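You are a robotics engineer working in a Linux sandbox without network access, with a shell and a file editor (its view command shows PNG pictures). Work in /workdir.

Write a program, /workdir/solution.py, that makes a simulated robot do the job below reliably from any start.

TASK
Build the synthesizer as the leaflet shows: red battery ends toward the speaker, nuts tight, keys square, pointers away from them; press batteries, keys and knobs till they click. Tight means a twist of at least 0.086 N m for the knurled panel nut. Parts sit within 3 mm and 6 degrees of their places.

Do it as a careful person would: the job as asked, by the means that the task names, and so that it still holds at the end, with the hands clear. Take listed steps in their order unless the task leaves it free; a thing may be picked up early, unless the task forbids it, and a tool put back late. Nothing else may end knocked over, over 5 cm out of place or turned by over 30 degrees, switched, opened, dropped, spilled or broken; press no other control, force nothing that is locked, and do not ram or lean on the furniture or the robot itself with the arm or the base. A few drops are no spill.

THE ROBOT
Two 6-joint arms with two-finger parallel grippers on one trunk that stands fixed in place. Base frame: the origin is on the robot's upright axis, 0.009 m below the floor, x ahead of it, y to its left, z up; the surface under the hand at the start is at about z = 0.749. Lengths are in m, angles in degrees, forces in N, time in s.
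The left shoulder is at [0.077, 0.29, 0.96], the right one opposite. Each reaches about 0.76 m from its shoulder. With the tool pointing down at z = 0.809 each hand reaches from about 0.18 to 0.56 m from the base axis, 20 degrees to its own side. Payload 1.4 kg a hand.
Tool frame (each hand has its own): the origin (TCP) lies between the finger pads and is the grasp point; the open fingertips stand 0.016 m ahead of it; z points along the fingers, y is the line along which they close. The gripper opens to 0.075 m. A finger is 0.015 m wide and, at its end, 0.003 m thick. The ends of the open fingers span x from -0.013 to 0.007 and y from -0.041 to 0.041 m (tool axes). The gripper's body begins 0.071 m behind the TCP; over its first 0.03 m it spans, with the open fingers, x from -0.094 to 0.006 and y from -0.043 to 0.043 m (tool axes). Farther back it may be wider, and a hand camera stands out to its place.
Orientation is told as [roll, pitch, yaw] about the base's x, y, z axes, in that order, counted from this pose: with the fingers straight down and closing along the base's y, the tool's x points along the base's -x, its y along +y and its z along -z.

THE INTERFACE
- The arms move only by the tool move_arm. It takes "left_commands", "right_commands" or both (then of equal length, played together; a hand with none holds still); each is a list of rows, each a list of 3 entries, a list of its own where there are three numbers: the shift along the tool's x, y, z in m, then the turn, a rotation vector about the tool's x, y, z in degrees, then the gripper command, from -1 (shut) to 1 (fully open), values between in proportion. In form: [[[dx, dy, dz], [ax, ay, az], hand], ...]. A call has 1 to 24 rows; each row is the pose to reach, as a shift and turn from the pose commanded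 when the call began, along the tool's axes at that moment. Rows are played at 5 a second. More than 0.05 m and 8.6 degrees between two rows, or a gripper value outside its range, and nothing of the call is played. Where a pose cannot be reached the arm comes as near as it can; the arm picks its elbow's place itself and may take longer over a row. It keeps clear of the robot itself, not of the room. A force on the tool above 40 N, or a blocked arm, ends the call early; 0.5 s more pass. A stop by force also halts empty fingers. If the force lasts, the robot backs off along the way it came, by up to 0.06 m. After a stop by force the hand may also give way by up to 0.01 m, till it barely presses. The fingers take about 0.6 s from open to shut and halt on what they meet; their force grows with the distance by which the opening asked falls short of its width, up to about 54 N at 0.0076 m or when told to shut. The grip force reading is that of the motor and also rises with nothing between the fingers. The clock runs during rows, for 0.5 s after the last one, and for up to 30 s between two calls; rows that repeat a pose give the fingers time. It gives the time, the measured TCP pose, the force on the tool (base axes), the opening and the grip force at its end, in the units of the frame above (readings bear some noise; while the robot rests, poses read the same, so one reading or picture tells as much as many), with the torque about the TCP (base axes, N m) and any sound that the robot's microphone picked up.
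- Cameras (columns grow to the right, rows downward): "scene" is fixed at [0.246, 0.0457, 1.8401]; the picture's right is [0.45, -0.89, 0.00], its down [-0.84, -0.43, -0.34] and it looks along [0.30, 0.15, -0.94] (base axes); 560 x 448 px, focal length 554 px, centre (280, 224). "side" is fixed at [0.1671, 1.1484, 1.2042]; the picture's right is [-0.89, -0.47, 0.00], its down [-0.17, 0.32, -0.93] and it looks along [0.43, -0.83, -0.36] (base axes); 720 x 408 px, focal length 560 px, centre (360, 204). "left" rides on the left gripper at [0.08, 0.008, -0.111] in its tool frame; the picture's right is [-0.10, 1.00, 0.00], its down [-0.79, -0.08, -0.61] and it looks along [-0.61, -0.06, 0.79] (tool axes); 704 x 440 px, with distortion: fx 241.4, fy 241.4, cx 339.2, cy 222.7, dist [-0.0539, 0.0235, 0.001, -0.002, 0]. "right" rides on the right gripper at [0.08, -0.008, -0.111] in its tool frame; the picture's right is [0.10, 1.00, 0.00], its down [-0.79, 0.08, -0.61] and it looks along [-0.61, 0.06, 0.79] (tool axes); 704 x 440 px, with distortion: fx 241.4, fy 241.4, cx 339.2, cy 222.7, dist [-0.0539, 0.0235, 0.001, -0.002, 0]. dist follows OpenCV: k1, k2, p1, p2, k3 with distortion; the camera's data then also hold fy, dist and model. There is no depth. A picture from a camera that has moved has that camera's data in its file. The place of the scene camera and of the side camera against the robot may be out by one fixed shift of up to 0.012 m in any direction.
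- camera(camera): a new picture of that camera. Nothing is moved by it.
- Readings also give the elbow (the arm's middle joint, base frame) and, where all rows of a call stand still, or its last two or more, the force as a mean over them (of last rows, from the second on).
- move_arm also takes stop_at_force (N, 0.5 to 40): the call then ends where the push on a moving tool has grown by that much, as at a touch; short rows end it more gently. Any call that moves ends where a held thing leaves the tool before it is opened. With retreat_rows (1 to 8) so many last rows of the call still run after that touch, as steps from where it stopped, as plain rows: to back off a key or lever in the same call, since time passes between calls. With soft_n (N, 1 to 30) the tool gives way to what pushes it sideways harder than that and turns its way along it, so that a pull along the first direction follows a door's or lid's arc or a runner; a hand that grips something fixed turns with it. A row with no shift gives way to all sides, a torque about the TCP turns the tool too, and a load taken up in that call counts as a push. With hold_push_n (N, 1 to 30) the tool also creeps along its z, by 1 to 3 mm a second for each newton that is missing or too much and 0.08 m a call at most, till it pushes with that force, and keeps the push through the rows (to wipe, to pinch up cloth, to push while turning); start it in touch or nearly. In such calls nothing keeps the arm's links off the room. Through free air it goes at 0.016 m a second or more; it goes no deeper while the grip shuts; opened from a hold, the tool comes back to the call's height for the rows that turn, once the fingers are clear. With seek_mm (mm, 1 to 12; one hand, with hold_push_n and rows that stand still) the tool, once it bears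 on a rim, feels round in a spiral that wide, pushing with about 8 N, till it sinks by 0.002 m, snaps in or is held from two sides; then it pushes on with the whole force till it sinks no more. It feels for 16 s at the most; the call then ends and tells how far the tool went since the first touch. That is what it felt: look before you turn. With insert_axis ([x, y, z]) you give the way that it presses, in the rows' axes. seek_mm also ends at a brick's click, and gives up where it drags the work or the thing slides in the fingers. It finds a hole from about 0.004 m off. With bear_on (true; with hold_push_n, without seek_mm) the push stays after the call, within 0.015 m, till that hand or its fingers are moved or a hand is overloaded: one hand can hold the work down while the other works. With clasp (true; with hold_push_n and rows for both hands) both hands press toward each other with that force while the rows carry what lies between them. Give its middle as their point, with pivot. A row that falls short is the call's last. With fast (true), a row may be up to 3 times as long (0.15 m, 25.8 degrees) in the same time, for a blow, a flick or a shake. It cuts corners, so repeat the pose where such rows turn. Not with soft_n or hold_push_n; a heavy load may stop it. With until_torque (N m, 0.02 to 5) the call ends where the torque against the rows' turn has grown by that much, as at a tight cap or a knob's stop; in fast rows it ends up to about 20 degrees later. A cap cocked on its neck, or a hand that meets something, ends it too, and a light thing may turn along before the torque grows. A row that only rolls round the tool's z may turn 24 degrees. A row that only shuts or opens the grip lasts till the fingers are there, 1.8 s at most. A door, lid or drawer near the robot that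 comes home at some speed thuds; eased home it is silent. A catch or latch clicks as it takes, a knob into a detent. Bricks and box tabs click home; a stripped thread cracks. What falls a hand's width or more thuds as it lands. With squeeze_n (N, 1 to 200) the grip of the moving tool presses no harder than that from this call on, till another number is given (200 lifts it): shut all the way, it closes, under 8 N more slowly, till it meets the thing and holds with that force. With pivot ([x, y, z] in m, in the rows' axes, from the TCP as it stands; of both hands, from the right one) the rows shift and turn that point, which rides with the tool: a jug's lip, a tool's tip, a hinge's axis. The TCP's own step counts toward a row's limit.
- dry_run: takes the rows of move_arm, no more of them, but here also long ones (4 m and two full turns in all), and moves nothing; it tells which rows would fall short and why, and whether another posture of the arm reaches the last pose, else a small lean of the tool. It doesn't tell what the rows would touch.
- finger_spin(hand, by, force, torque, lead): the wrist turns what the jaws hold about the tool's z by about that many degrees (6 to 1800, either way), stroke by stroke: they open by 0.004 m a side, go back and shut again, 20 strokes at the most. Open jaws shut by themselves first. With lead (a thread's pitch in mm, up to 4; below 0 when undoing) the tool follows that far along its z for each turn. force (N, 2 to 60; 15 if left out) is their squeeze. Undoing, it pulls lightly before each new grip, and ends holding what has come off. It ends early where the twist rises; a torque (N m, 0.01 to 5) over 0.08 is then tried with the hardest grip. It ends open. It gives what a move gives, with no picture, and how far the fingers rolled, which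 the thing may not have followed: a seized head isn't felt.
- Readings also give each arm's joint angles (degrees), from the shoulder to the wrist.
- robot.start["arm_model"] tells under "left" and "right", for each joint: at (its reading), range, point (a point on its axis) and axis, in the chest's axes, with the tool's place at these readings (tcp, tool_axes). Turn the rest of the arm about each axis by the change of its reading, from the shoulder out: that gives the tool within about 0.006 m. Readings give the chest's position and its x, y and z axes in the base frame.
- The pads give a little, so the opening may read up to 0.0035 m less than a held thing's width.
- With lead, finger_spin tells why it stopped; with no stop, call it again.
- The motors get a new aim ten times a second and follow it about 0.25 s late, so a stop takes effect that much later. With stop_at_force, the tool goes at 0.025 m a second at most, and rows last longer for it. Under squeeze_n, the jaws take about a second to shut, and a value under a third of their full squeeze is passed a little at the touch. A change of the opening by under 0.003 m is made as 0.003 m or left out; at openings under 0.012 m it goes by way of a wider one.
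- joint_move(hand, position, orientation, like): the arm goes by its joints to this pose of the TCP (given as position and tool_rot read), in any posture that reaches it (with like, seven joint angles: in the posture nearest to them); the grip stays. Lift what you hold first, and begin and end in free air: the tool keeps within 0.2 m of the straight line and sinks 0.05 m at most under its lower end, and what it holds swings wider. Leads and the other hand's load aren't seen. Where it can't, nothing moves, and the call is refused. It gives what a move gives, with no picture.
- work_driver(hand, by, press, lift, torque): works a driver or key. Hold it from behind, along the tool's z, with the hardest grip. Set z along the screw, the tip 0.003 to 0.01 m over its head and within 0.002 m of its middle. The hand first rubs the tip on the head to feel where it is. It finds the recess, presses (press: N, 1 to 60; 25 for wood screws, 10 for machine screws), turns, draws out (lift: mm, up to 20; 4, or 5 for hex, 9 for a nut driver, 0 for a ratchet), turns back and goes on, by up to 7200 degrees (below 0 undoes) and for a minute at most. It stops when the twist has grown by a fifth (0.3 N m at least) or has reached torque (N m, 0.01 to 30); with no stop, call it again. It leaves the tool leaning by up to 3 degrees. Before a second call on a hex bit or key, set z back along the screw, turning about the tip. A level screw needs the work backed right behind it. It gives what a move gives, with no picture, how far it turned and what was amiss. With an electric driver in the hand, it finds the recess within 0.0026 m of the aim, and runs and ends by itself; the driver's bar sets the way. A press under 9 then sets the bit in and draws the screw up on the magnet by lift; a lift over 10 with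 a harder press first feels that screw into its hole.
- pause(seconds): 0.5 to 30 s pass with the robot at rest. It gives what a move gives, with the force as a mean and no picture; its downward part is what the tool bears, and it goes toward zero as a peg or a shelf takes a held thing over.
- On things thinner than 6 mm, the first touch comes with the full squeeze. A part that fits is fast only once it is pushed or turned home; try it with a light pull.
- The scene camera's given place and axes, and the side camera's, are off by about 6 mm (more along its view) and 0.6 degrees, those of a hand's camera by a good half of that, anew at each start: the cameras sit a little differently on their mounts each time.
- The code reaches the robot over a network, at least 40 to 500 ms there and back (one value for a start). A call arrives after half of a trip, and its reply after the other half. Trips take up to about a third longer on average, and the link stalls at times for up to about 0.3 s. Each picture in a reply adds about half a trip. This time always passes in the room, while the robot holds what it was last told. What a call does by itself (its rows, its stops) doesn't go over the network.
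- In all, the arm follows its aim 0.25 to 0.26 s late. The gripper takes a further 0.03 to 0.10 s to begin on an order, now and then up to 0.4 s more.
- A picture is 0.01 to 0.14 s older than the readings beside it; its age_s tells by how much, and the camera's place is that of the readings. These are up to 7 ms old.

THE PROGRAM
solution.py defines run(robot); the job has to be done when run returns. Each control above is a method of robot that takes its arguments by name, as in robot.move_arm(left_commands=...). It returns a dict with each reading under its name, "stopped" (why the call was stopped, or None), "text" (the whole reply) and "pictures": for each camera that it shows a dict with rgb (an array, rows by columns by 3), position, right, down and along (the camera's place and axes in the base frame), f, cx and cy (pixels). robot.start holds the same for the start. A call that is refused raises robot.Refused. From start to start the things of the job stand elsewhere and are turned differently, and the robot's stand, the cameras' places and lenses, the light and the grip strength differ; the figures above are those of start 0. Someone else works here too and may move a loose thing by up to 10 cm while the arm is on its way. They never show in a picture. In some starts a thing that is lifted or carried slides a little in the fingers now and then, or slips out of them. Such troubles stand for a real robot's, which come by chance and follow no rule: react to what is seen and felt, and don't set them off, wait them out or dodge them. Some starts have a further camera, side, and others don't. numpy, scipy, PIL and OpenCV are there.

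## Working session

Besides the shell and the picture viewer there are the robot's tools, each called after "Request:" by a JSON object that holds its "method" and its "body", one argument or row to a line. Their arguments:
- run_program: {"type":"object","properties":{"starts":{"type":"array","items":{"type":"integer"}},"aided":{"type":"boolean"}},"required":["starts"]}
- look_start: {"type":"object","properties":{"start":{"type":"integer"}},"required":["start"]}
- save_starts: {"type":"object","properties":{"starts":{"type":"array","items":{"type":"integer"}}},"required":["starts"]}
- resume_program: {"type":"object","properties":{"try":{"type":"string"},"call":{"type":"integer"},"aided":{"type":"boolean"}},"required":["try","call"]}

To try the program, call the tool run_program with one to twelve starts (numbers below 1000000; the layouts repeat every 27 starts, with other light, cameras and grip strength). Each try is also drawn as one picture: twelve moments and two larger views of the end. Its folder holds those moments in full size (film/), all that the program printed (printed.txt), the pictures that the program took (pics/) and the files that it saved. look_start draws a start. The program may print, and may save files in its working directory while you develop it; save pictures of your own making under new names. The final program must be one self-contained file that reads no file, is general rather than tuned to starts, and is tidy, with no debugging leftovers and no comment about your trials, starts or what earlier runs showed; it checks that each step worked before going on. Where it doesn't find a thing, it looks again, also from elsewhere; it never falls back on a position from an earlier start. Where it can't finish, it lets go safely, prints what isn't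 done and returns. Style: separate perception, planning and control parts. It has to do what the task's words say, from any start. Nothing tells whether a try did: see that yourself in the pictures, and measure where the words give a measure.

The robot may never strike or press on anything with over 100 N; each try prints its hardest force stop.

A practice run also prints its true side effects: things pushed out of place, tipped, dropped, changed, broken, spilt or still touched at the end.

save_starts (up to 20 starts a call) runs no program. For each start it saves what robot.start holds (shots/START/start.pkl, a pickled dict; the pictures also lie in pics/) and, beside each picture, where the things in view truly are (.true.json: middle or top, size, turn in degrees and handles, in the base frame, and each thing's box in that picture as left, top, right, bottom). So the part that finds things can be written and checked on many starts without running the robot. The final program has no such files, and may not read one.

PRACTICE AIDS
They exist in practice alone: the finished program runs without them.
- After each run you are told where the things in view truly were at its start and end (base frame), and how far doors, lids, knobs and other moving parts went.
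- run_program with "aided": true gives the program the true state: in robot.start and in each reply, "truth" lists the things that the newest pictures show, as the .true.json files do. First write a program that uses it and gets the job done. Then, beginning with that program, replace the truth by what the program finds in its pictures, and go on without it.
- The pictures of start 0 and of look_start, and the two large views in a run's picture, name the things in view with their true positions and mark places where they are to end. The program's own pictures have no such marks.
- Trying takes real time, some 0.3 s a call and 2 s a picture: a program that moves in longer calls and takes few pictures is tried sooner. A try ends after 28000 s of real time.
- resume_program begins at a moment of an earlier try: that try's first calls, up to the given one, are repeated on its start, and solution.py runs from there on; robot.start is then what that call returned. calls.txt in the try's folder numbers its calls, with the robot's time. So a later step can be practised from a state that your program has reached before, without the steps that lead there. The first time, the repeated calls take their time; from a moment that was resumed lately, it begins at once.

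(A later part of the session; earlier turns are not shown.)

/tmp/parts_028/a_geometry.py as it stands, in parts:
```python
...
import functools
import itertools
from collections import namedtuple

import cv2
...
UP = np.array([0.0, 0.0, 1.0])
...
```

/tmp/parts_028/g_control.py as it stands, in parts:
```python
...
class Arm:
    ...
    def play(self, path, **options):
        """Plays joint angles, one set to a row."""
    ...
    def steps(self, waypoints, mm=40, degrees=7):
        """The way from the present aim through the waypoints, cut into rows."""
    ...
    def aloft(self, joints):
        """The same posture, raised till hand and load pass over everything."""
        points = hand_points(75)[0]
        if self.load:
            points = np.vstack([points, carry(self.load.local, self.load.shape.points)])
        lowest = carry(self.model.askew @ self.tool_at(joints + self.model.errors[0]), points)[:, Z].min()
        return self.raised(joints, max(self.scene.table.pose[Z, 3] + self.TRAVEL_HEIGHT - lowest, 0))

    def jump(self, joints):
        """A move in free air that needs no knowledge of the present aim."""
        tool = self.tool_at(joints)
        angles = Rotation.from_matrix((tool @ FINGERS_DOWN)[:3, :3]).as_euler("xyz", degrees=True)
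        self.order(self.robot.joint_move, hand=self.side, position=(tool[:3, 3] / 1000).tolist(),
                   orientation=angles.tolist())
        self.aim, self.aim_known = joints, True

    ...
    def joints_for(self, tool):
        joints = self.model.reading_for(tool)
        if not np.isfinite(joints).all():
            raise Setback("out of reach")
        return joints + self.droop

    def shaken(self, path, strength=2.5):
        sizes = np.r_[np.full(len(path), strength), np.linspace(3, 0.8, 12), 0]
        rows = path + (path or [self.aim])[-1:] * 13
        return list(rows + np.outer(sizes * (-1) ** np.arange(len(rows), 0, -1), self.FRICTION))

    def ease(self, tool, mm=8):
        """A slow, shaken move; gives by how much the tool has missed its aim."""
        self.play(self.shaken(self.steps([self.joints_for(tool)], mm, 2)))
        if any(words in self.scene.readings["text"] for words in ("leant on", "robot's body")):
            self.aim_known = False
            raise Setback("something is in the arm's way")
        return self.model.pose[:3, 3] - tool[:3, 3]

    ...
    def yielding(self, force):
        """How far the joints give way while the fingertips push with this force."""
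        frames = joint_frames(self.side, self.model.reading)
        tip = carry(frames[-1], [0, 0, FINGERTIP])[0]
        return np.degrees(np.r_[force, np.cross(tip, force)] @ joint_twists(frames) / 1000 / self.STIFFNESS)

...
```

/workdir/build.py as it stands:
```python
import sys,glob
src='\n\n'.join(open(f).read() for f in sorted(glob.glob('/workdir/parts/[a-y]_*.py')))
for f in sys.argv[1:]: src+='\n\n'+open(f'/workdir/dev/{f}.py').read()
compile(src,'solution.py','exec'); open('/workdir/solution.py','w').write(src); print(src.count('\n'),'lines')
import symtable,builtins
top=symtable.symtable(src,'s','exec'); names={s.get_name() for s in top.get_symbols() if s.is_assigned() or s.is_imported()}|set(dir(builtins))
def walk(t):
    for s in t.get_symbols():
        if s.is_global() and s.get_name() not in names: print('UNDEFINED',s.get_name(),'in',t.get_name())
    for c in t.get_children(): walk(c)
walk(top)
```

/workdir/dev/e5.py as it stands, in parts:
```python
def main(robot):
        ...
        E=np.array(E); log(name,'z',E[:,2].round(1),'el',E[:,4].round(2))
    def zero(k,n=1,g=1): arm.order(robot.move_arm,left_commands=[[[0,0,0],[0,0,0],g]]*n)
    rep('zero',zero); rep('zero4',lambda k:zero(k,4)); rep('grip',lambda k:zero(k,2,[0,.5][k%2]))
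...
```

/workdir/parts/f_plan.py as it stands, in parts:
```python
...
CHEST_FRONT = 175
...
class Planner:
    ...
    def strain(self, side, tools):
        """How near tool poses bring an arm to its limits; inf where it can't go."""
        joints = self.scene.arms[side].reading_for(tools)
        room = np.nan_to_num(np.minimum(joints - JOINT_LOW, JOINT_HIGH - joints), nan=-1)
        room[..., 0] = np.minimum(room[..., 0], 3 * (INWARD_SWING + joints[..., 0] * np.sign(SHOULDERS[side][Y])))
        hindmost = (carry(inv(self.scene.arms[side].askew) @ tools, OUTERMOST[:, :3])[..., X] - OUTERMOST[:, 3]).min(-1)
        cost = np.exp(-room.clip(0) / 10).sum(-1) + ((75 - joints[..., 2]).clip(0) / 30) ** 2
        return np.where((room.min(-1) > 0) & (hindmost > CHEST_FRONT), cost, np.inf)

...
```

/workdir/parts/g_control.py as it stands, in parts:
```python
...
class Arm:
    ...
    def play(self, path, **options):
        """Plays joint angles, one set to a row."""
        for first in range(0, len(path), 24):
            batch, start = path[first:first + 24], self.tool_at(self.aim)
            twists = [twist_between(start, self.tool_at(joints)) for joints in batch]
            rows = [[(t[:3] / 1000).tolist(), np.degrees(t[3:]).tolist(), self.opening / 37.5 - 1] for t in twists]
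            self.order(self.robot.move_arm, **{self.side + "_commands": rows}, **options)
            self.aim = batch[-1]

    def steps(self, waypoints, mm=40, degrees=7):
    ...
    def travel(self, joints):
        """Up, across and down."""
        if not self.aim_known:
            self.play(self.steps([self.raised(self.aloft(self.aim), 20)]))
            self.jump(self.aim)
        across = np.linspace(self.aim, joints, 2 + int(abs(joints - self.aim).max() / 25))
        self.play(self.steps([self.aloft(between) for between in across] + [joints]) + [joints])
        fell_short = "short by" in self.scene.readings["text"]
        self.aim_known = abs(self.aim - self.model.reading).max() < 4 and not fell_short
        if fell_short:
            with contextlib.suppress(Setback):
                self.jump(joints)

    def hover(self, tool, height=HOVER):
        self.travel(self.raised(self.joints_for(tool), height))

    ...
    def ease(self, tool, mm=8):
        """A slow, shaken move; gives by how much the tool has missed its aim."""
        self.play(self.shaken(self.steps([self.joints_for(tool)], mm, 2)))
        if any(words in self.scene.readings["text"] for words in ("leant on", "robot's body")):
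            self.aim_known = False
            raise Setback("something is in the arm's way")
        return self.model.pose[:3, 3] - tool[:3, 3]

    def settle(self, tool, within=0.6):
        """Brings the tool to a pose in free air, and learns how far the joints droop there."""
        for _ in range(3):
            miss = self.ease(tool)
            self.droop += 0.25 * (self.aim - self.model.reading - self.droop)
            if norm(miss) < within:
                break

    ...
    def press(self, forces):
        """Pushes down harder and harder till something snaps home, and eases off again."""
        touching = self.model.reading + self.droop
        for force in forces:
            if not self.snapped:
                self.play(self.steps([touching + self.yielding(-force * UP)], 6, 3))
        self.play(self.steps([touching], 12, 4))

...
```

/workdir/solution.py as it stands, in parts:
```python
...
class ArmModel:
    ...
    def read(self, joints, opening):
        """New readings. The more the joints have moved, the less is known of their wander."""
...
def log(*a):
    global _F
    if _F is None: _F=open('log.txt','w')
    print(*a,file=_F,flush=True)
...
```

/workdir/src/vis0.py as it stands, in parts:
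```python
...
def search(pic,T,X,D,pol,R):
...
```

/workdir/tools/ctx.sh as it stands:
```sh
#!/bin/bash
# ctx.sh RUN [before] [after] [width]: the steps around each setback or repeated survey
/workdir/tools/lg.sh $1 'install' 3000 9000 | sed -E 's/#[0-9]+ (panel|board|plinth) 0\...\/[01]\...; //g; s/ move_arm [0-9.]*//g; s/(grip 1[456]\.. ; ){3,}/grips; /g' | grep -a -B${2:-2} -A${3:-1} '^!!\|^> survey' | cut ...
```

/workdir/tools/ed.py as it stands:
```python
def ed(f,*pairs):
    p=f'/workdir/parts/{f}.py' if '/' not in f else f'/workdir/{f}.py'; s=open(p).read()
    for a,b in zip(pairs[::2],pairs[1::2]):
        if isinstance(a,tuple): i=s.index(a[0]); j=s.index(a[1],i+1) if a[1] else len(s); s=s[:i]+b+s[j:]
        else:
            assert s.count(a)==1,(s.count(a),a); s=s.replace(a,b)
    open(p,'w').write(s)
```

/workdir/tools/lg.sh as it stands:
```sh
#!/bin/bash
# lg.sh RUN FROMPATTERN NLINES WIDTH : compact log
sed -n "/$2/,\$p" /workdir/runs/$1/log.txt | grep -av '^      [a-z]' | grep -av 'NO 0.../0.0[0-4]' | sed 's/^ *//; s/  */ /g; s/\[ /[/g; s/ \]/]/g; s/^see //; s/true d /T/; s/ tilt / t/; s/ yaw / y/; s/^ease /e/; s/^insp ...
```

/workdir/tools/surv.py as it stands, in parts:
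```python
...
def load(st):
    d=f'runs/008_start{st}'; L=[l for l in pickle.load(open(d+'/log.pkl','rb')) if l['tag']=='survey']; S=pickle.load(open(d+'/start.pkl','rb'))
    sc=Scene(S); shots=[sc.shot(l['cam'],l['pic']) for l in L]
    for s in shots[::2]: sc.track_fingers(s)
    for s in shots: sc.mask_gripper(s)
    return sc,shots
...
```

```bash
cd /workdir && tools/ctx.sh 031_start141 3 2 500 | head -60
```

```text
> fit front panel Move(6.4 left w58 t30 x-64 final to [311. 273. 792.] -90) #227 t496; e8 [-0.7 0.9 -1.7] ; e8 [-0.6 1.6 -1.4] ; see_load True [1.9 -0. -0.5 0.7 -0.1 -0.3]; see_load True [1.8 -0.1 -0.4 0.6 -0. -0.4]; e2 [0.5 -0.9 3.5] o0; fit False ; sits True [0.3 -0. 0.5 -0.2 0. -0.4] [T[-13.5 3.5 6.] y0.5 t0]; sits True [0.3 -0. 0.5 -0.2 0. -0.4] [T[-13.5 3.5 6.] y0.5 t0]; sits True [0.3 -0. 0.5 -0.2 0. -0.4] [T[-13.5 3.5 6.] y0.5 t0]; 
> install nut #242 t531; 
> inspect nut #242 t531; sight nut 0 0.43@378,557,t53 0.25@369,643,t53; sight nut 51 0.18@378,634,t90; sight nut 0 0.35@368,656,t52 0.27@375,573,t52; sight nut 51 0.14@382,552,t52; sight nut 0 0.27@367,658,t52 0.25@371,578,t55; sight nut 51 0.18@369,659,t52; 
> survey #260 t594; sight red knob 0 0.49@354,-71,t0 0.02@525,-103,t0; sight yellow knob 0 0.66@525,-103,t0 -0.02@496,48,t0; sight green knob 0 0.60@496,48,t0 0.15@320,100,t0; sight blue knob 0 0.65@320,100,t0 -0.09@161,158,t0; sight key 0 0.60@570,21,t0 0.60@577,-28,t0 0.59@556,120,t0 0.57@563,71,t0 0.49@586,-77,t0 0.31@399,57,t90; sight nut 0 0.43@380,633,t52 0.43@383,550,t52 0.37@379,633,t52; sight nut 51 0.31@321,329,t0 0.29@324,301,t90; survey ; sight nut 0 0.14@380,632,t90 0.14@382,582,t0;
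!! inspect Lost the nut isn't to be found #308; 
!! SKIPPED nut; 
> install nut #308 t706; 
> inspect nut #308 t706; sight nut 0 0.27@384,551,t52 0.25@410,481,t52; sight nut 51 0.27@384,551,t52; 
> survey #314 t733; sight red knob 0 0.59@356,-68,t0 -0.05@528,-105,t0; sight yellow knob 0 0.67@525,-104,t0 -0.05@497,48,t0; sight green knob 0 0.63@497,47,t1 0.14@320,99,t0; sight blue knob 0 0.66@320,99,t0 -0.09@401,59,t90; sight key 0 0.67@564,71,t0 0.66@556,121,t0 0.64@571,21,t0 0.63@578,-29,t0 0.62@584,-79,t0 0.35@402,60,t90; sight nut 0 0.56@490,-39,t0 0.42@381,574,t52 0.39@512,506,t90; sight nut 51 0.29@321,333,t90 0.24@335,295,t90; survey ; sight nut 0 0.24@376,573,t52 0.21@403,483,t52;
> survey #362 t849; sight red knob 0 0.61@358,-71,t0 -0.04@525,-111,t90; sight yellow knob 0 0.47@526,-106,t0 0.05@176,190,t90; sight green knob 0 0.61@497,46,t0 0.04@323,102,t0; sight blue knob 0 0.31@322,98,t90 -0.07@402,57,t90; sight blue knob 51 0.13@320,219,t145 -0.12@329,154,t0; sight key 0 0.62@578,-29,t0 0.58@557,118,t0 0.58@571,19,t0 0.54@564,69,t0 0.53@583,-80,t0 0.40@322,100,t90; sight nut 0 0.36@322,92,t52 0.35@403,64,t0 0.30@322,92,t52; sight nut 51 0.37@319,217,t52 0.33@319,217,t52
> pick nut Move(6.9 right w18 t50 x-9 relay to [484. -60. 755.] 90) #410 t966; #413 nut 0.41/0.72; e8 [0.4 0.6 2.2] ; #416 nut NO 0.19/0.72; e8 [3.8 2.3 3.6] ; e8 [4.3 1.6 5.2] ; e8 [4.8 2.2 6.6] ; grip 14.7 ; 
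> lay nut Move(6.9 right w18 t50 x-9 relay to [484. -60. 755.] 90) #421 t1008; #423 nut 0.74/0.49; see_load True [-2. -0.1 -0.6 -1. 15.7 -1.7]; e5 [5.1 1.9 7.9] ; 
!! lay Setback something lies under the nut #424; 
> lay nut Move(0.0 right w18 t50 x-9 relay to [399. 61. 750.] 9) #425 t1020; #428 nut NO 0.15/0.53; see_load False [-2. -0.1 -0.6 -1. 15.7 -1.7]; e5 [3. 1.9 3.6] ; 
> inspect nut #431 t1034; sight nut 0 0.53@398,62,t90 0.51@398,62,t90; in table [398.2 61.9 8.2] [-172.2 89.9 0.9][T[-9.8 1.9 5.9] y90.8 t90]; sits False [92.9 86. -53. 63.9 72.5 -64.] [T[-9.8 1.9 5.9] y90.8 t90]; 
> pick nut Move(18.4 left w18 t40 x-8 final to [313. 155. 802.] 60) #439 t1052; #441 nut 0.44/0.71; #443 nut 0.52/0.72; # 444 the force on the tool passed its limit at 40 N (the readings []; 
!! pick Setback stopped in row 4 (left hand): the force on the tool passed its limit at 40 N (the readings are from after the stop); the commanded pose is now the measured one #444; 
> inspect nut #446 t1072; sight nut 0 0.55@398,61,t90 0.55@398,61,t90; in table [398.5 61.3 8.1] [1.9 89.8 173.6][T[-9.5 1.3 5.8] y-95.1 t90]; sits False [93.6 86.4 -53.1 63. 73.3 -62.8] [T[-9.5 1.3 5.8] y-95.1 t90]; 
> pick nut Move(27.0 left w18 t50 x-9 final to [313. 155. 802.] 60) #454 t1084; #456 nut 0.54/0.72; #460 nut 0.43/0.72; grip 14.7 ; 
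--
> fit green knob Move(0.8 left w18 t0 x0 final to [323. 252. 804.] -90) #680 t1647; #686 knob 0.72/0.63; see_load True [-0.3 0. -1.2 -0. 1.3 -3.3]; #690 knob 0.72/0.64; see_load True [-0.3 -0. -1.2 -0.3 1.5 -2.3]; e2 [0.2 -0.4 3.9] o0; # 694 ['heard: snap']; press snapped True; fit True ; 
> install blue knob #697 t1687; 
> inspect blue knob #697 t1687; 
> survey #697 t1687; sight blue knob 0 0.69@320,99,t0 -0.09@156,188,t0; sight key 0 0.65@578,-29,t0 0.64@558,120,t0 0.63@585,-79,t0 0.63@565,70,t0 0.62@571,21,t0 0.21@486,-44,t90; sight nut 0 0.61@490,-40,t0 0.60@490,-40,t0; survey ; sight blue knob 0 0.80@321,98,t0; in table [320.7 97.8 7.9] [-87.6 -0.2 0.2]; 
> pick blue knob Move(0.2 left w18 t0 x0 final to [325. 213. 804.] -90) #745 t1766; #747 knob 0.79/1.00; #750 knob 0.70/1.00; grip 16.5 ; 
> fit blue knob Move(0.2 left w18 t0 x0 final to [325. 213. 804.] -90) #753 t1784; #758 knob 0.68/0.65; see_load True [-0.7 -0. -0.2 -0.6 0.7 -1.4]; e2 [0.8 -0.4 4.4] o0; # 762 ['heard: snap']; press snapped True; fit True ; 
```

```bash
cd /workdir && grep -an 'fit key.*#738' runs/031_start142/log.txt; awk '/fit key.*#738/,/#830/' runs/031_start142/log.txt | cut -c1-420; grep -a 'plinth' runs/031_start142/log.txt | grep -a 'in table\|Move\|bring' | head; cat dev/log.py
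```

```text
584:> fit key Move(0.9 right w18 t0 x0 final to [276.  83. 799.] -179) #738 t1905
> fit key Move(0.9 right w18 t0 x0 final to [276.  83. 799.] -179) #738 t1905
     see #740 panel 0.56/0.53
     see #740 board 0.56/0.17
     see #740 plinth 0.47/0.27
   ease 8 [-0.  -0.2 -4.1] 
   ease 8 [-1.3 -0.9 -1.3] 
     see #744 key 0.53/0.50
   see_load True [-2.6  0.1 -1.4  0.3 12.5  0.1]
     see #744 panel 0.56/0.50
     see #744 board 0.54/0.16
     see #744 plinth 0.49/0.27
   ease 2 [-0.6  1.3  4. ] o0
  # 748 move_arm 1932.7  ["right hand out of reach, approached as far as the arm can: row 4 (row 4: the arm would meet the robot's body; short by 0.006 m and 1.0 degrees)"]
  # 749 move_arm 1933.7  ["right hand out of reach, approached as far as the arm can: row 1 (row 1: the arm would meet the robot's body; short by 0.005 m and 1.0 degrees)"]
   press  snapped False
   ease 8 [ 8.5 16.7 29.8] 
   ease 8 [ 6.3 11.  22.3] 
   ease 8 [ 4.2  7.6 16. ] 
     see #755 key 0.69/0.52
   see_load True [-2.1  0.2 -2.   0.2 10.3 -0.6]
     see #755 panel 0.58/0.59
     see #755 board 0.51/0.17
     see #755 plinth 0.51/0.34
   ease 8 [ 4.3  8.  14.3] 
   ease 8 [3.5 6.8 8.2] 
   ease 8 [1.2 4.4 7.9] 
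     see #759 key 0.57/0.48
   see_load True [-1.6  0.2 -0.8  0.2  2.5 -0.3]
     see #759 panel 0.58/0.50
     see #759 board 0.60/0.18
     see #759 plinth 0.52/0.34
   ease 8 [2.7 6.2 8.4] 
   ease 8 [0.5 3.4 5.5] 
     see #763 key 0.46/0.45
   see_load True [-1.8 -0.2 -2.7  0.1 10.9 -0.5]
     see #763 panel 0.51/0.48
     see #763 board 0.45/0.16
     see #763 plinth 0.49/0.27
   ease 2 [ 0.9  2.1 11.5] o-1.4
   rub [-0.3 -0.6 -2.9]
   ease 2 [-0.4  0.5  5.1] o-1.4
  # 770 move_arm 1994.5  ["right hand out of reach, approached as far as the arm can: row 1 (row 1: the arm would meet the robot's body; short by 0.007 m and 1.0 degrees)"]
   press  snapped False
   ease 8 [ 6.6 10.2 25.9] 
   ease 8 [ 5.7  8.5 19.4] 
   ease 8 [ 1.7  5.  10.7] 
     see #776 key 0.52/0.46
   see_load True [-1.   0.1 -0.6  0.2 -0.  -0.7]
     see #776 panel 0.59/0.53
     see #776 board 0.59/0.18
     see #776 plinth 0.53/0.34
   ease 8 [1.6 4.9 8.5] 
   ease 8 [0.7 4.1 7.6] 
   ease 8 [1.9 3.8 6.4] 
     see #780 key 0.54/0.48
   see_load True [-2.   0.2 -2.5  0.5 11.7 -0.1]
     see #780 panel 0.54/0.45
     see #780 board 0.51/0.15
     see #780 plinth 0.47/0.27
   ease 8 [3.4 0.4 4.2] 
   ease 8 [2.3 0.4 2.7] 
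   ease 8 [0.9 0.4 2.1] 
     see #784 key 0.59/0.48
   see_load True [-1.9  0.2 -0.8  0.1  4.  -0.1]
     see #784 panel 0.57/0.52
     see #784 board 0.57/0.18
     see #784 plinth 0.59/0.34
   ease 2 [1.5 5.9 9. ] o1.4
   rub [ 3.1 -2.   0.6]
   rub [4.1 0.9 0.9]
   rub [ 3.7 -0.9 -0.3]
   ease 8 [-1.4  2.9  3.5] 
   ease 8 [-0.6  1.4  1.5] 
     see #793 key NO 0.27/0.47
   see_load False [-1.9  0.2 -0.8  0.1  4.  -0.1]
     see #793 panel 0.51/0.48
     see #793 board 0.42/0.16
     see #793 plinth 0.51/0.28
   ease 2 [-1.3  1.7  2.2] o-3
  # 796 move_arm 2079.6  ['heard: snap']
   press  snapped True
   fit True 
> install key  #799 t2084
> inspect key  #799 t2084
     sight key 0 0.63@515,-201,t0 -0.08@546,-208,t90
   inspect  key in table [ 515.2 -200.7   14.3] [-2.5 -0.  -0.1][true d [-6.8 -6.7  4.2] yaw 89.5 tilt 0]
   sits False [247.8 234.7 -48.9  -0.1  -0.1  86.4] [true d [-6.8 -6.7  4.2] yaw 89.5 tilt 0]
> pick key Move(0.5 right w18 t0 x0 final to [276.  43. 799.] -89) #807 t2098
     see #809 key 0.71/0.45
   ease 8 [-31.2 -15.  -17.4] 
   ease 8 [-30.7 -14.8 -17. ] 
   ease 8 [-29.2 -13.2 -16.8] 
     see #813 key 0.68/0.40
   ease 8 [-29.3 -13.7  -1.9] 
   ease 8 [-30.1 -15.5  -2.2] 
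   ease 8 [-25.6 -13.3  -3.1] 
   ease 8 [-26.9 -15.8  -3.9] 
   ease 8 [-26.7 -15.8  -4.5] 
!! pick Setback the fingers don't get around the key #828
> recover #828 t2145
> inspect key  #830 t2147
> bring_plinth 25 #2 t4
   long_thing True plinth in table [461.1 120.    0. ] [-20.3   0.    0. ]
      plinth in table [461.5 119.9   0. ] [-20.3   0.    0. ] [true d [-6.5 -4.1  5.5] yaw -0.3 tilt 0]
   inspect  plinth in table [461.2 122.3   0. ] [-20.1   0.    0. ][true d [-6.8 -1.7  5.4] yaw -0.1 tilt 0]
> pick plinth Move(0.4 left w21 t5 x8 final to [292.  84. 737.] -90) #50 t118
> lay plinth Move(0.4 left w21 t5 x8 final to [292.  84. 737.] -90) #57 t135
   inspect  plinth in table [290.8  83.8   0. ] [-90.1   0.    0. ][true d [-6.2 -3.2  5.1] yaw -0.1 tilt 0]
# ---- dev harness
import pickle, time, os, traceback
np.set_printoptions(precision=2,suppress=True,linewidth=170); cv2.setNumThreads(1)
_F=None
def log(*a):
    global _F
    if _F is None: _F=open('log.txt','w')
    print(*a,file=_F,flush=True)
class Spy:
    def __init__(s,robot):
        s.robot=robot; s.start=robot.start; s.Refused=robot.Refused; s.n=0; s.last=robot.start; s.f=open('replies.pkl','wb'); pickle.dump(robot.start,s.f)
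    def __getattr__(s,name):
        def call(**kw):
            s.n+=1
            try: r=getattr(s.robot,name)(**kw)
            except s.Refused as e: log('  #',s.n,name,'REFUSED',e); pickle.dump((name,kw,str(e)),s.f); raise
            keep=dict(r); keep['pictures']={c:{**p,'rgb':cv2.imencode('.png',p['rgb'],[cv2.IMWRITE_PNG_COMPRESSION,1])[1]} for c,p in r['pictures'].items()}
            pickle.dump((name,kw,keep),s.f); s.f.flush()
            if name!='camera':
                s.last=r; t=[l for l in r['text'].split('\n') if l and not l.startswith(('left_','right_','chest','time','stop')) and 'joints allow' not in l]
                if t or r['stopped']: log('  #',s.n,name,r['time'],(r['stopped'] or '').split('): ')[-1][:60],t)
            return r
        return call
class Hybrid:
    def __init__(s,robot):
        st=os.getcwd().split('start')[-1].split('_')[0]
        run,n=[l.split() for l in open('/workdir/resume.txt') if l.split()[0].split('start')[-1].split('_')[0]==st][-1]
        f=open(f'/workdir/runs/{run}/replies.pkl','rb'); s.start=pickle.load(f); s.R=[pickle.load(f) for _ in range(int(n))]; s.robot=robot; s.Refused=robot.Refused; s.last=s.start
    def __getattr__(s,name):
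        def call(**kw):
            while name=='camera' and s.R and s.R[0][0]!='camera': s.R.pop(0)
            if not s.R: return getattr(s.robot,name)(**kw)
            if name!='camera' and s.R[0][0]=='camera': return s.last
            r=s.R.pop(0)[2]
            if not s.R: log('=== LIVE')
            if isinstance(r,str): raise s.Refused(r)
            if name!='camera': s.last=r
            return {**r,'pictures':{c:{**p,'rgb':cv2.imdecode(p['rgb'],1)} for c,p in r['pictures'].items()}}
        return call
def rel(a,b):
    t=twist_between(a,b); return np.r_[t[:3],np.degrees(t[3:])]
def tpose(t):
    T=shift(*np.multiply(t['centre'],1000))@turn(Z,t['yaw']); k=t['name'].split()[-1]
    return T@{'plinth':shift(z=-33),'board':shift(z=-12),'panel':shift(z=-1.5)}.get(k,np.eye(4))
def polar(h,az,r,z,tilt=0,yaw=0): return shift(*SHOULDERS[h][:2],z)@turn(Z,az)@shift(r)@turn(Z,yaw)@turn(Y,-tilt)@FINGERS_DOWN
_final_run=globals().get("run")
def run(robot):
    t0=time.process_time(); spy=Spy(Hybrid(robot) if robot.start['time']>0 else robot)
    try: main(spy)
    except Exception: log(traceback.format_exc()); print('CRASH')
    import resource; log('mem',resource.getrusage(resource.RUSAGE_SELF).ru_maxrss//1024,'cpu',round(time.process_time()-t0),'calls',spy.n,'time',spy.last['time'])
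```

```bash
cd /workdir && cat > /tmp/t.py <<'E'
import pickle,sys
exec(open('solution.py').read())
f=open('runs/031_start142/replies.pkl','rb'); st=pickle.load(f); n=0
while n<772:
    name,kw,r=pickle.load(f); n+=1
    if 745<=n<=752 or 767<=n<=772:
        if name=='move_arm':
            rows=kw['right_commands']
            print(n,len(rows),np.round(np.array(rows[-1][0])*1000,1),np.round(rows[-1][1],1),r['right_position'],r['right_tool_rot'],r['right_joint angles'],r['right_wrist_force'])
            if n in(748,): print(r['text'][:900])
E
python /tmp/t.py; grep -ah 'short by' runs/0*/log.txt | sed -E 's/.*\(row [0-9]+: //; s/[0-9.]+ m and [0-9.]+ deg.*//' | sort | uniq -c; grep -al 'short by' runs/0*/log.txt | wc -l; grep -ac "robot's body" runs/0*/log.txt | grep -v ':0'
```

```text
745 24 [ 1.7  1.1 22.1] [  0.3 -12.9  -0. ] [0.2776, 0.0951, 0.8081] [1.8, -11.9, 1.9] [59.9, 45.0, 0.0, 80.6, 46.5, 99.1, 57.1] [0.0, -0.5, 1.8]
746 1 [-1.4 -0.4 -2.5] [-0.5  0.1  0. ] [0.2781, 0.0948, 0.8082] [1.8, -11.9, 1.9] [59.8, 45.0, 0.0, 80.5, 46.6, 99.1, 57.1] [-1.6, -2.1, 1.5]
747 6 [ 17.1 -20.   22. ] [ 4.5  2.9 -1.2] [0.2775, 0.094, 0.8066] [1.7, -11.8, 1.9] [59.8, 45.0, 0.0, 80.9, 46.3, 99.1, 57.1] [0.9, -1.0, 7.0]
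748 5 [ 11.4 -13.7  18.4] [ 3.3  1.8 -0.7] [0.2775, 0.0935, 0.8056] [1.6, -11.8, 1.9] [59.8, 45.2, 0.0, 80.9, 46.3, 99.1, 57.0] [0.5, -0.6, 10.6]
time: 1932.7
left_position: [0.2189, 0.4914, 0.917]
left_tool_rot: [0.2, 0.8, 49.6]
left_wrist_force: [0.5, -0.6, -1.0]
left_ft_torque: [0.01, 0.0, -0.01]
left_opening: 0.0254
left_grasp_force: 0.0
left_joint angles: [-50.1, 7.1, 0.0, 111.7, 62.0, 90.2, -0.5]
left_elbow: [0.0939, 0.3402, 1.2219]
right_position: [0.2775, 0.0935, 0.8056]
right_tool_rot: [1.6, -11.8, 1.9]
right_wrist_force: [0.5, -0.6, 10.6]
right_ft_torque: [0.0, 0.23, 0.0]
right_opening: 0.0173
right_grasp_force: 57.3
right_joint angles: [59.8, 45.2, 0.0, 80.9, 46.3, 99.1, 57.0]
right_elbow: [0.1643, -0.1212, 1.146]
right hand out of reach, approached as far as the arm can: row 4 (row 4: the arm would meet the robot's body; short by 0.006 m and 1.0 degrees)
right joints allow a turn about the tool's z of: [0.0, -120.0]
chest position: [0.0002, 0.0003, 0.96]
chest axes: [[1.0, 0.0, 0.0], [0.0, 1.0, 0.0], [0.0, 0.0, 1.0]]
749 5 [ 11.3 -13.2  18.2] [ 3.3  1.8 -0.7] [0.2775, 0.0935, 0.8056] [1.6, -11.7, 1.9] [59.8, 45.2, 0.0, 80.9, 46.3, 99.1, 57.1] [0.6, 0.3, 10.3]
750 8 [-35.9  37.7 -71.2] [-11.4  -6.2   2.5] [0.2852, 0.1045, 0.8329] [5.6, -13.9, 1.0] [59.5, 41.8, 0.0, 80.6, 45.5, 98.8, 56.9] [-0.7, -0.2, -0.9]
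751 2 [ -3.8   0.7 -17.6] [ 0.  0. -0.] [0.2868, 0.1075, 0.8489] [6.1, -14.2, 0.9] [59.6, 40.8, 0.0, 78.4, 48.0, 98.8, 56.9] [0.0, -0.2, -0.7]
752 14 [-1.2 -1.6  4.3] [ 0.5 -0.3  0. ] [0.2891, 0.1102, 0.8524] [6.5, -14.8, 0.4] [59.6, 40.8, 0.0, 77.7, 48.1, 99.2, 57.3] [0.8, 0.3, 0.0]
767 17 [0.7 6.4 3.7] [-1.2 -0.6  0.3] [0.2801, 0.0941, 0.8082] [1.3, -10.3, 1.4] [59.1, 46.3, 0.0, 78.3, 48.8, 98.0, 57.1] [-0.7, 0.9, 0.5]
768 6 [ 14.1 -18.1  21.7] [ 4.5  2.6 -0.9] [0.279, 0.0935, 0.8061] [1.1, -10.3, 1.6] [59.2, 46.4, 0.0, 78.5, 48.7, 98.1, 57.1] [0.5, -0.4, 5.5]
769 5 [  9.9 -12.1  18.7] [ 3.1  1.6 -0.6] [0.2789, 0.0931, 0.8044] [0.5, -9.9, 1.6] [59.2, 47.1, 0.0, 77.7, 49.4, 98.1, 57.1] [-0.2, -0.5, 12.6]
770 4 [  8.8 -10.1  18.7] [ 2.8  1.3 -0.5] [0.279, 0.0931, 0.8044] [0.5, -9.9, 1.6] [59.2, 47.1, 0.0, 77.7, 49.4, 98.1, 57.1] [-0.5, -0.2, 12.9]
771 8 [-30.2  31.9 -70.6] [-10.6  -5.1   2. ] [0.2834, 0.1, 0.8242] [3.2, -10.8, 1.1] [58.9, 44.8, 0.0, 77.1, 49.6, 97.5, 57.0] [1.6, 0.0, -0.4]
772 2 [ -2.5  -1.  -17.8] [0. 0. 0.] [0.2841, 0.1004, 0.8423] [3.9, -11.2, 0.9] [58.9, 42.9, 0.0, 76.2, 51.6, 97.4, 57.0] [0.4, 0.3, -1.7]
     15 the arm would meet the robot's body; short by 
9
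runs/026_start75/log.txt:1
runs/027_start114/log.txt:2
runs/027_start116/log.txt:3
runs/028_start118/log.txt:1
runs/028_start120/log.txt:1
runs/031_start139/log.txt:1
runs/031_start142/log.txt:4
runs/031_start145/log.txt:1
runs/031_start147/log.txt:1
```

```bash
cd /workdir && cat > /tmp/t.py <<'E'
import pickle,sys,re,glob
exec(open('solution.py').read())
for d in "026_start75 027_start114 027_start116 028_start118 028_start120 031_start139 031_start142 031_start145 031_start147".split():
    L=open(f'runs/{d}/log.txt',errors='ignore').read().split('\n'); ns={}
    last=''
    for l in L:
        if l.startswith('> '): last=l
        if "robot's body" in l and l.startswith('  # '): ns[int(l.split()[1])]=last
    try: f=open(f'runs/{d}/replies.pkl','rb')
    except: print(d,ns); continue
    st=pickle.load(f); n=0
    while n<max(ns):
        name,kw,r=pickle.load(f); n+=1
        if n in ns:
            side='left' if 'left_commands' in kw else 'right'; rows=kw[side+'_commands']
            print(d,n,ns[n][:70],'|',side,len(rows),r[side+'_position'],r[side+'_joint angles'],re.findall(r"row[^\n]*short by[^)]*",r['text'])[0].replace("the arm would meet the robot's body; ",''))
E
python /tmp/t.py; cat parts/a_geometry.py | sed -n 85,167p
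```

```text
026_start75 2056 > amiss  #2048 t4214 | left 7 [0.2074, 0.135, 0.8428] [53.1, 17.2, 0.0, 120.7, 52.9, 92.0, -17.0] row 6 (row 6: short by 0.005 m and 0.0 degrees
027_start114 583 > survey #538 t1295 | left 24 [0.2074, 0.2993, 0.8464] [-4.3, -12.3, 0.0, 147.0, 43.2, 81.3, -17.7] row 13 (row 13: short by 0.002 m and 7.0 degrees
027_start114 584 > survey #538 t1295 | left 4 [0.2074, 0.2993, 0.8464] [-4.3, -12.3, 0.0, 147.0, 43.2, 81.3, -17.7] row 1 (row 1: short by 0.005 m and 6.0 degrees
027_start116 638 > pick blue knob Move(1.9 right w18 t0 x0 final to [305.  95. 807.] -9 | right 24 [0.2003, -0.1301, 0.8515] [42.1, -4.3, 0.0, 139.2, 34.4, 75.3, -14.0] row 7 (row 7: short by 0.002 m and 4.0 degrees
027_start116 671 > fit blue knob Move(2.8 left w18 t20 x2 final to [305.  95. 807.] -90 | left 4 [0.2944, 0.0968, 0.8159] [58.6, 21.3, 0.0, 125.5, 35.0, 108.4, -92.9] row 3 (row 3: short by 0.003 m and 1.0 degrees
027_start116 672 > fit blue knob Move(2.8 left w18 t20 x2 final to [305.  95. 807.] -90 | left 4 [0.2944, 0.0969, 0.8159] [58.6, 21.3, 0.0, 125.5, 35.0, 108.4, -92.9] row 1 (row 1: short by 0.005 m and 1.0 degrees
028_start118 599 > pick green knob Move(0.7 left w18 t0 x0 final to [301. 208. 813.] -9 | left 16 [0.2216, -0.0351, 0.8201] [64.8, 36.2, 0.0, 93.6, 47.3, 87.9, -12.6] row 15 (row 15: short by 0.011 m and 0.0 degrees
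028_start120 397 > pick nut Move(0.7 right w18 t0 x0 final to [292. -10. 813.] -76) #39 | right 7 [0.2225, -0.2483, 0.8155] [28.9, -1.1, 0.0, 146.9, 35.1, 90.7, -45.2] row 6 (row 6: short by 0.01 m and 0.0 degrees
031_start139 559 > pick green knob Move(1.4 left w18 t0 x0 final to [315. 244. 798.] -9 | left 24 [0.2368, 0.0592, 0.8162] [58.5, 24.0, 0.0, 114.7, 42.9, 87.5, -46.9] row 23 (row 23: short by 0.025 m and 0.0 degrees
031_start142 748 > fit key Move(0.9 right w18 t0 x0 final to [276.  83. 799.] -179) #73 | right 5 [0.2775, 0.0935, 0.8056] [59.8, 45.2, 0.0, 80.9, 46.3, 99.1, 57.0] row 4 (row 4: short by 0.006 m and 1.0 degrees
031_start142 749 > fit key Move(0.9 right w18 t0 x0 final to [276.  83. 799.] -179) #73 | right 5 [0.2775, 0.0935, 0.8056] [59.8, 45.2, 0.0, 80.9, 46.3, 99.1, 57.1] row 1 (row 1: short by 0.005 m and 1.0 degrees
031_start142 770 > fit key Move(0.9 right w18 t0 x0 final to [276.  83. 799.] -179) #73 | right 4 [0.279, 0.0931, 0.8044] [59.2, 47.1, 0.0, 77.7, 49.4, 98.1, 57.1] row 1 (row 1: short by 0.007 m and 1.0 degrees
031_start142 936 > fit key Move(0.9 right w18 t0 x0 final to [276.  45. 799.] 91) #926  | right 4 [0.2788, 0.0532, 0.8027] [54.9, 41.9, 0.0, 87.7, 46.1, 93.8, 53.1] row 4 (row 4: short by 0.004 m and 1.0 degrees
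031_start145 595 > pick green knob Move(1.5 left w18 t10 x1 final to [299. 219. 813.] - | left 16 [0.2218, -0.034, 0.8133] [65.7, 46.1, 0.0, 80.2, 60.8, 90.3, -12.0] row 15 (row 15: short by 0.005 m and 0.0 degrees
031_start147 378 > pick nut Move(0.7 right w18 t0 x0 final to [289. -12. 813.] -90) #37 | right 7 [0.2243, -0.2471, 0.8134] [28.6, -0.6, 0.0, 147.0, 34.3, 90.1, -46.7] row 6 (row 6: short by 0.008 m and 0.0 degrees


def doubt(mm, degrees, frame=np.eye(4)):
    """Covariance of a frame's own twist, from deviations along its parent's axes."""
    axes = adjoint(pose(frame[:3, :3].T))
    return axes @ np.diag(np.r_[np.ones(3) * mm, np.radians(np.ones(3) * degrees)] ** 2) @ axes.T


def heading(vector):
    return np.degrees(np.arctan2(vector[..., Y], vector[..., X]))


def lean(frame):
    """Angle between a frame's z and its parent's."""
    return np.degrees(np.arccos(np.clip(frame[..., Z, Z], -1, 1)))


def wrapped(degrees, period=360):
    return (degrees + period / 2) % period - period / 2


def aligned(frame, own, wanted):
    """The frame turned in place, the shortest way, so that direction own becomes wanted."""
    rotation = Rotation.align_vectors([wanted], [own])[0].as_matrix()
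    return pose(rotation @ frame[:3, :3], frame[:3, 3])


def apart(first, second, reach):
    """How far apart two poses lie, seen from above, at that distance along their x."""
    ends = [[-reach, 0, 0], [reach, 0, 0]]
    return norm((carry(first, ends) - carry(second, ends))[..., :2], axis=-1).max(-1)


def flat_under(frame):
    """The level pose at height zero with the frame's place and heading."""
    return shift(*frame[:2, 3]) @ turn(Z, heading(frame[:3, X]))


SHOULDERS = {"left": np.array([60.0, 300.0, 960.0]), "right": np.array([60.0, -300.0, 960.0])}
JOINT_AXES = (Z, Y, Y, Y, X, Z)
LINKS = np.array([[0, 0, 0], [20, 0, 0], [0, 0, 264], [-60, 0, 245], [0, 0, 74], [0, 0, 0], [44, 0, 166.3]])
LINK_MASSES = np.array([0, 1.5, 1.0, 0.45, 0.4, 0.7])
LINK_CENTRES = np.array([[0, 0, 0], [0, 0, 130], [-50, 0, 120], [0, 0, 60], [0, 0, 20], [0, 0, 70]])


def joint_frames(side, joints):
    """The frames of the six joints and, last, of the tool."""
    frame, frames = shift(*SHOULDERS[side]), []
    for link, axis, angle in zip(shift(*LINKS.T), JOINT_AXES + (Z,), [*joints, 0]):
        frame = frame @ link @ turn(axis, angle)
        frames.append(frame)
    return np.array(frames)


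def joint_twists(frames):
    """Columns: the twist in the base frame for one radian of each joint."""
    axes = frames[range(6), :3, JOINT_AXES]
    return np.c_[np.cross(frames[:6, :3, 3], axes), axes].T


def gravity_torques(frames):
    """What the arm's own weight does to each joint, in N m."""
    weights = -9.81 * LINK_MASSES[:, None] * UP
    wrenches = np.c_[weights, np.cross(carry(frames[:6], LINK_CENTRES[:, None])[:, 0], weights)]
    return (joint_twists(frames).T * np.cumsum(wrenches[::-1], 0)[::-1]).sum(1) / 1000


def solve_joints(side, tool):
    """Joint angles for a tool pose or a stack of them; NaN where out of reach."""
    wrist = carry(tool, -LINKS[6])[..., 0, :] - SHOULDERS[side]
    swing = heading(wrist)
    local = turn(Z, -swing) @ tool
    pitch = np.arctan2(local[..., X, Z], local[..., Z, Z]) % (2 * np.pi)
    out = norm(wrist[..., :2], axis=-1) - LINKS[1, X] - LINKS[4, Z] * np.sin(pitch)
    up = wrist[..., Z] - LINKS[4, Z] * np.cos(pitch)
    upper, fore = norm(LINKS[2]), norm(LINKS[3])
    cosine = (out ** 2 + up ** 2 - upper ** 2 - fore ** 2) / (2 * upper * fore)
    bend = np.arccos(np.where(abs(cosine) <= 1, cosine, np.nan))
    shoulder = np.arctan2(out, up) - np.arctan2(fore * np.sin(bend), upper + fore * cosine)
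    elbow = bend + np.arctan2(-LINKS[3, X], LINKS[3, Z])
    sideways = -np.arcsin(np.clip(local[..., Y, Z], -1, 1))
    roll = np.arctan2(local[..., Y, X], local[..., Y, Y])
    return np.degrees(np.stack([np.radians(swing), shoulder, elbow, pitch - shoulder - elbow, sideways, roll], -1))
```

```bash
cd /workdir && cat > /tmp/t.py <<'E'
import re,glob,numpy as np
for p in sorted(glob.glob('runs/0*/log.txt')):
    L=open(p,errors='ignore').read().split('\n'); last=''; run=[]
    for l in L+['']:
        if l.startswith('   ease 8'):
            run.append(np.array(re.findall(r'-?\d+\.\d*',l)[:3],float)); continue
        if len(run)>=3 and np.linalg.norm(run[2])>5 and not l.startswith(('   grip','!!')): print(p[5:-8],last[:60],*[r for r in run[:3]])
        run=[]
        if l.startswith('> '): last=re.sub(r'to \[.*\)','',l)
E
python /tmp/t.py | sed 's/  */ /g' | cut -c1-190
```

```text
026_start107 > pick circuit board Move(15.0 left w6 t50 x82 relay #172 t [ 0.4 -0.8 -2.9] [1.5 0.7 4.3] [-1.2 0.4 -4.9]
026_start53 > pick battery Move(12.5 left w50 t45 x0 relay #93 t187 [1.4 1.5 3. ] [1.5 1.3 3.8] [-2.3 -1.6 -5.1]
026_start98 > pick circuit board Move(7.3 left w6 t45 x2 relay #185 t38 [-0.7 -0.5 -2.7] [0.6 0. 2.3] [2.2 0.5 5.3]
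027_start112 > fit green knob Move(0.2 left w18 t0 x0 final #885 t1955 [ 4.9 -0.2 -8. ] [ 1.8 0.5 -6.4] [ 1.1 0.3 -4.9]
027_start115 > fit green knob Move(0.2 left w18 t0 x0 final #821 t1965 [ 0.8 2.4 -10.9] [ 0.6 2.1 -9.5] [ 1.7 0.5 -5.6]
027_start116 > fit blue knob Move(2.8 left w18 t20 x2 final #658 t1786 [12.6 -5.4 24.5] [10.7 -2.9 18.1] [ 7. -2.5 13.7]
027_start116 > fit blue knob Move(2.8 left w18 t20 x2 final #658 t1786 [ 5.8 -1.2 10. ] [ 5.1 -2.5 8.2] [ 3. -1. 5.2]
027_start116 > push_home blue knob #703 t1931 [-0.1 -6.9 9.7] [-0.9 -4.8 7.9] [-0.4 -4. 5.8]
027_start116 > pick key Move(1.8 left w18 t10 x0 final #723 t1977 [-14.9 1.6 -5. ] [-13.6 1.6 -4.8] [-10.7 0.7 -5.2]
027_start116 > pick key Move(1.2 left w18 t10 x2 final #763 t2082 [ -3.3 5.2 -17.5] [ -5.3 5.1 -16.8] [ -4.1 4. -13.7]
027_start116 > pick key Move(8.4 right w18 t70 x-11 relay #788 t2154 [1.6 0.5 8. ] [ 1.5 -0.4 7.8] [ 2. -0.5 7.4]
028_start120 > pick red knob Move(5.7 right w18 t60 x-9 relay #569 t1295 [-0.4 -1.4 1.6] [-1.2 -1. -1.5] [2. 0.7 5.1]
028_start125 > pick front panel Move(8.6 right w58 t50 x67 relay #247 t5 [1.7 0.8 4.7] [-1.3 -0.1 -3.5] [-2.1 -0.3 -5.3]
031_start142 > pick key Move(3.6 right w18 t30 x0 relay #641 t1649 [ 0.4 2.1 -1.2] [1.5 0.5 2.9] [1.3 1.9 5.9]
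031_start142 > fit key Move(0.9 right w18 t0 x0 final #738 t1905 [ 8.5 16.7 29.8] [ 6.3 11. 22.3] [ 4.2 7.6 16. ]
031_start142 > fit key Move(0.9 right w18 t0 x0 final #738 t1905 [ 4.3 8. 14.3] [3.5 6.8 8.2] [1.2 4.4 7.9]
031_start142 > fit key Move(0.9 right w18 t0 x0 final #738 t1905 [ 6.6 10.2 25.9] [ 5.7 8.5 19.4] [ 1.7 5. 10.7]
031_start142 > fit key Move(0.9 right w18 t0 x0 final #738 t1905 [1.6 4.9 8.5] [0.7 4.1 7.6] [1.9 3.8 6.4]
031_start142 > pick key Move(0.5 right w18 t0 x0 final #807 t2098 [-31.2 -15. -17.4] [-30.7 -14.8 -17. ] [-29.2 -13.2 -16.8]
031_start142 > pick key Move(21.2 right w18 t120 x-10 relay #871 t2233 [ -2.4 -2.1 -18. ] [ -1.7 -1.4 -17.4] [ -4.7 -1.4 -17.5]
031_start142 > pick key Move(7.1 right w18 t70 x-11 relay #895 t2291 [ -9.3 -0.8 -16. ] [ -6.9 0.5 -12.8] [ -5.9 0.2 -12. ]
031_start142 > pick key Move(0.9 right w18 t0 x0 final #917 t2342 [-4.2 -0. -5.3] [-2.1 -2.1 -4.8] [-1.5 -0.5 -5.3]
031_start143 > pick front panel Move(2.6 right w58 t10 x41 final #207 t4 [-0.1 -0.8 -2.3] [-0.5 -0.6 -3.2] [1.4 1. 7.5]
```

```bash
cd /workdir && grep -a -B14 -A12 'fit green knob.*#885' runs/027_start112/log.txt | cut -c1-200 | grep -av 'see #'; grep -a -B14 -A8 'fit green knob.*#821' runs/027_start115/log.txt | cut -c1-200 | grep -av 'see #'
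```

```text
!! Z [('front', [0.324, 0.274, 0.787], -76.0), ('green', [0.342, 0.257, 0.797], -76.0)]
   grip 16.9 
!! Z [('front', [0.324, 0.274, 0.787], -76.0), ('green', [0.342, 0.258, 0.797], -75.0)]
> bring_plinth 60 #865 t1918
> inspect plinth #865 t1918
   inspect  plinth in table [335.2 274.4   0. ] [-75.4   0.    0. ][true d [10.2  0.4  2.6] yaw 0.6 tilt 0]
> inspect green knob  #871 t1930
     sight green knob 0 0.44@348,258,t1
   inspect  green knob in table [351.8 257.6  64.2] [-74.8   0.1   0.9][true d [ 9.8 -0.4  2.8] yaw 0.2 tilt 0]
> pick green knob Move(0.2 left w18 t0 x0 final to [352. 258. 800.] -75) #877 t1940
   grip 16.9 
!! Z [('front', [0.324, 0.274, 0.802], -76.0), ('green', [0.342, 0.258, 0.813], -75.0)]
> fit green knob Move(0.2 left w18 t0 x0 final to [352. 257. 799.] -76) #885 t1955
   ease 8 [ 4.9 -0.2 -8. ] 
   ease 8 [ 1.8  0.5 -6.4] 
   ease 8 [ 1.1  0.3 -4.9] 
   see_load True [ 0.4  0.4  0.6  1.1  3.7 -1.6]
   ease 8 [-0.5  1.4 -2.5] 
   grip 17.0 
   ease 8 [-2.3  1.2 -0.5] 
!! Z [('front', [0.293, 0.088, 0.785], -83.0), ('green', [0.308, 0.07, 0.795], -83.0)]
> bring_plinth 60 #801 t1928
> inspect plinth #801 t1928
   inspect  plinth in table [286.1  84.3   0. ] [-83.1   0.    0. ][true d [-6.9 -3.7  4.2] yaw -0.1 tilt 0]
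> inspect green knob  #807 t1940
     sight green knob 0 0.37@296,68,t0
   inspect  green knob in table [301.1  66.5  64.1] [-84.    1.2  -0.2][true d [-6.9 -3.5  5.3] yaw -1.0 tilt 0]
> pick green knob Move(0.2 left w18 t0 x0 final to [301.  67. 800.] -84) #813 t1950
   grip 17.2 
!! Z [('front', [0.293, 0.09, 0.797], -83.0), ('green', [0.308, 0.072, 0.808], -83.0)]
> fit green knob Move(0.2 left w18 t0 x0 final to [301.  66. 799.] -83) #821 t1965
   ease 8 [  0.8   2.4 -10.9] 
   ease 8 [ 0.6  2.1 -9.5] 
   ease 8 [ 1.7  0.5 -5.6] 
   see_load True [ 0.5  0.1 -1.  -0.2 -0.3 -1. ]
```

```bash
cd /workdir && head -30 parts/a_geometry.py && python - <<'E'
exec(open('tools/ed.py').read())
ed('g_control',
'''        """Plays joint angles, one set to a row."""''','''        """Plays joint angles, one set to a row; tells whether the arm could follow them to the end."""''',
'''            self.aim = batch[-1]
''','''            fell_short = re.search(r"row (\\d+): [^)]*short by", self.scene.readings["text"])
            if fell_short:
                self.aim, self.aim_known = [self.aim, *batch][int(fell_short[1]) - 1], False
                return False
            self.aim = batch[-1]
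        return True
''',
('        self.play(self.steps([self.aloft(between)','    def hover'),
'''        if self.play(self.steps([self.aloft(between) for between in across] + [joints]) + [joints]):
            self.aim_known = abs(self.aim - self.model.reading).max() < 4
        else:
            with contextlib.suppress(Setback):
                self.jump(self.aloft(joints))
                self.play(self.steps([joints]))

''',
('        self.play(self.shaken(self.steps([self.joints_for(tool)], mm, 2)))','            self.aim_known = False'),
'''        arrived = self.play(self.shaken(self.steps([self.joints_for(tool)], mm, 2)))
        if not arrived or "leant on" in self.scene.readings["text"]:
''',
('        """Brings the tool to a pose in free air, and learns','            if norm(miss) < within'),
'''        """Brings the tool to a pose in free air; learns how far the joints droop there, or else what their aim is."""
        for _ in range(3):
            miss = self.ease(tool)
            lag = self.aim - self.model.reading - self.droop
            if self.aim_known and norm(miss) < 8:
                self.droop += 0.25 * lag
            else:
                self.aim, self.aim_known = self.aim - 0.7 * lag, False
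''',
'''            if not self.snapped:
                self.play(self.steps([touching + self.yielding(-force * UP)], 6, 3))
''','''            if self.snapped or not self.play(self.steps([touching + self.yielding(-force * UP)], 6, 3)):
                break
''')
ed('f_plan','''        return np.where((room.min(-1) > 0) & (hindmost > CHEST_FRONT), cost, np.inf)''',
'''        cost += 1.5 * np.exp((CHEST_FRONT - hindmost).clip(None, 0) / 15)
        return np.where((room.min(-1) > 0) & (hindmost > CHEST_FRONT), cost, np.inf)''')
ed('a_geometry','import itertools\n','import itertools\nimport re\n')
E
python build.py log job verdict
```

```text
"""Builds the synthesizer kit with two arms, guided by the hand cameras.

Parts of this file: geometry, shapes, perception, planning, control, the job.
Lengths are in mm and angles in degrees; poses are 4x4 matrices, and a twist
is a small change of pose (three mm, three radians).
"""
import contextlib
import functools
import itertools
from collections import namedtuple

import cv2
import numpy as np
from numpy.linalg import LinAlgError, inv, norm
from scipy.linalg import block_diag
from scipy.spatial import ConvexHull
from scipy.spatial.transform import Rotation

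# =============================================================================
# Geometry
# =============================================================================

X, Y, Z = range(3)
UP = np.array([0.0, 0.0, 1.0])
FINGERS_DOWN = np.diag([-1.0, 1.0, -1.0, 1.0])


def pose(rotation, position=(0, 0, 0)):
    result = np.eye(4)
    result[:3, :3], result[:3, 3] = rotation, position
2416 lines
```

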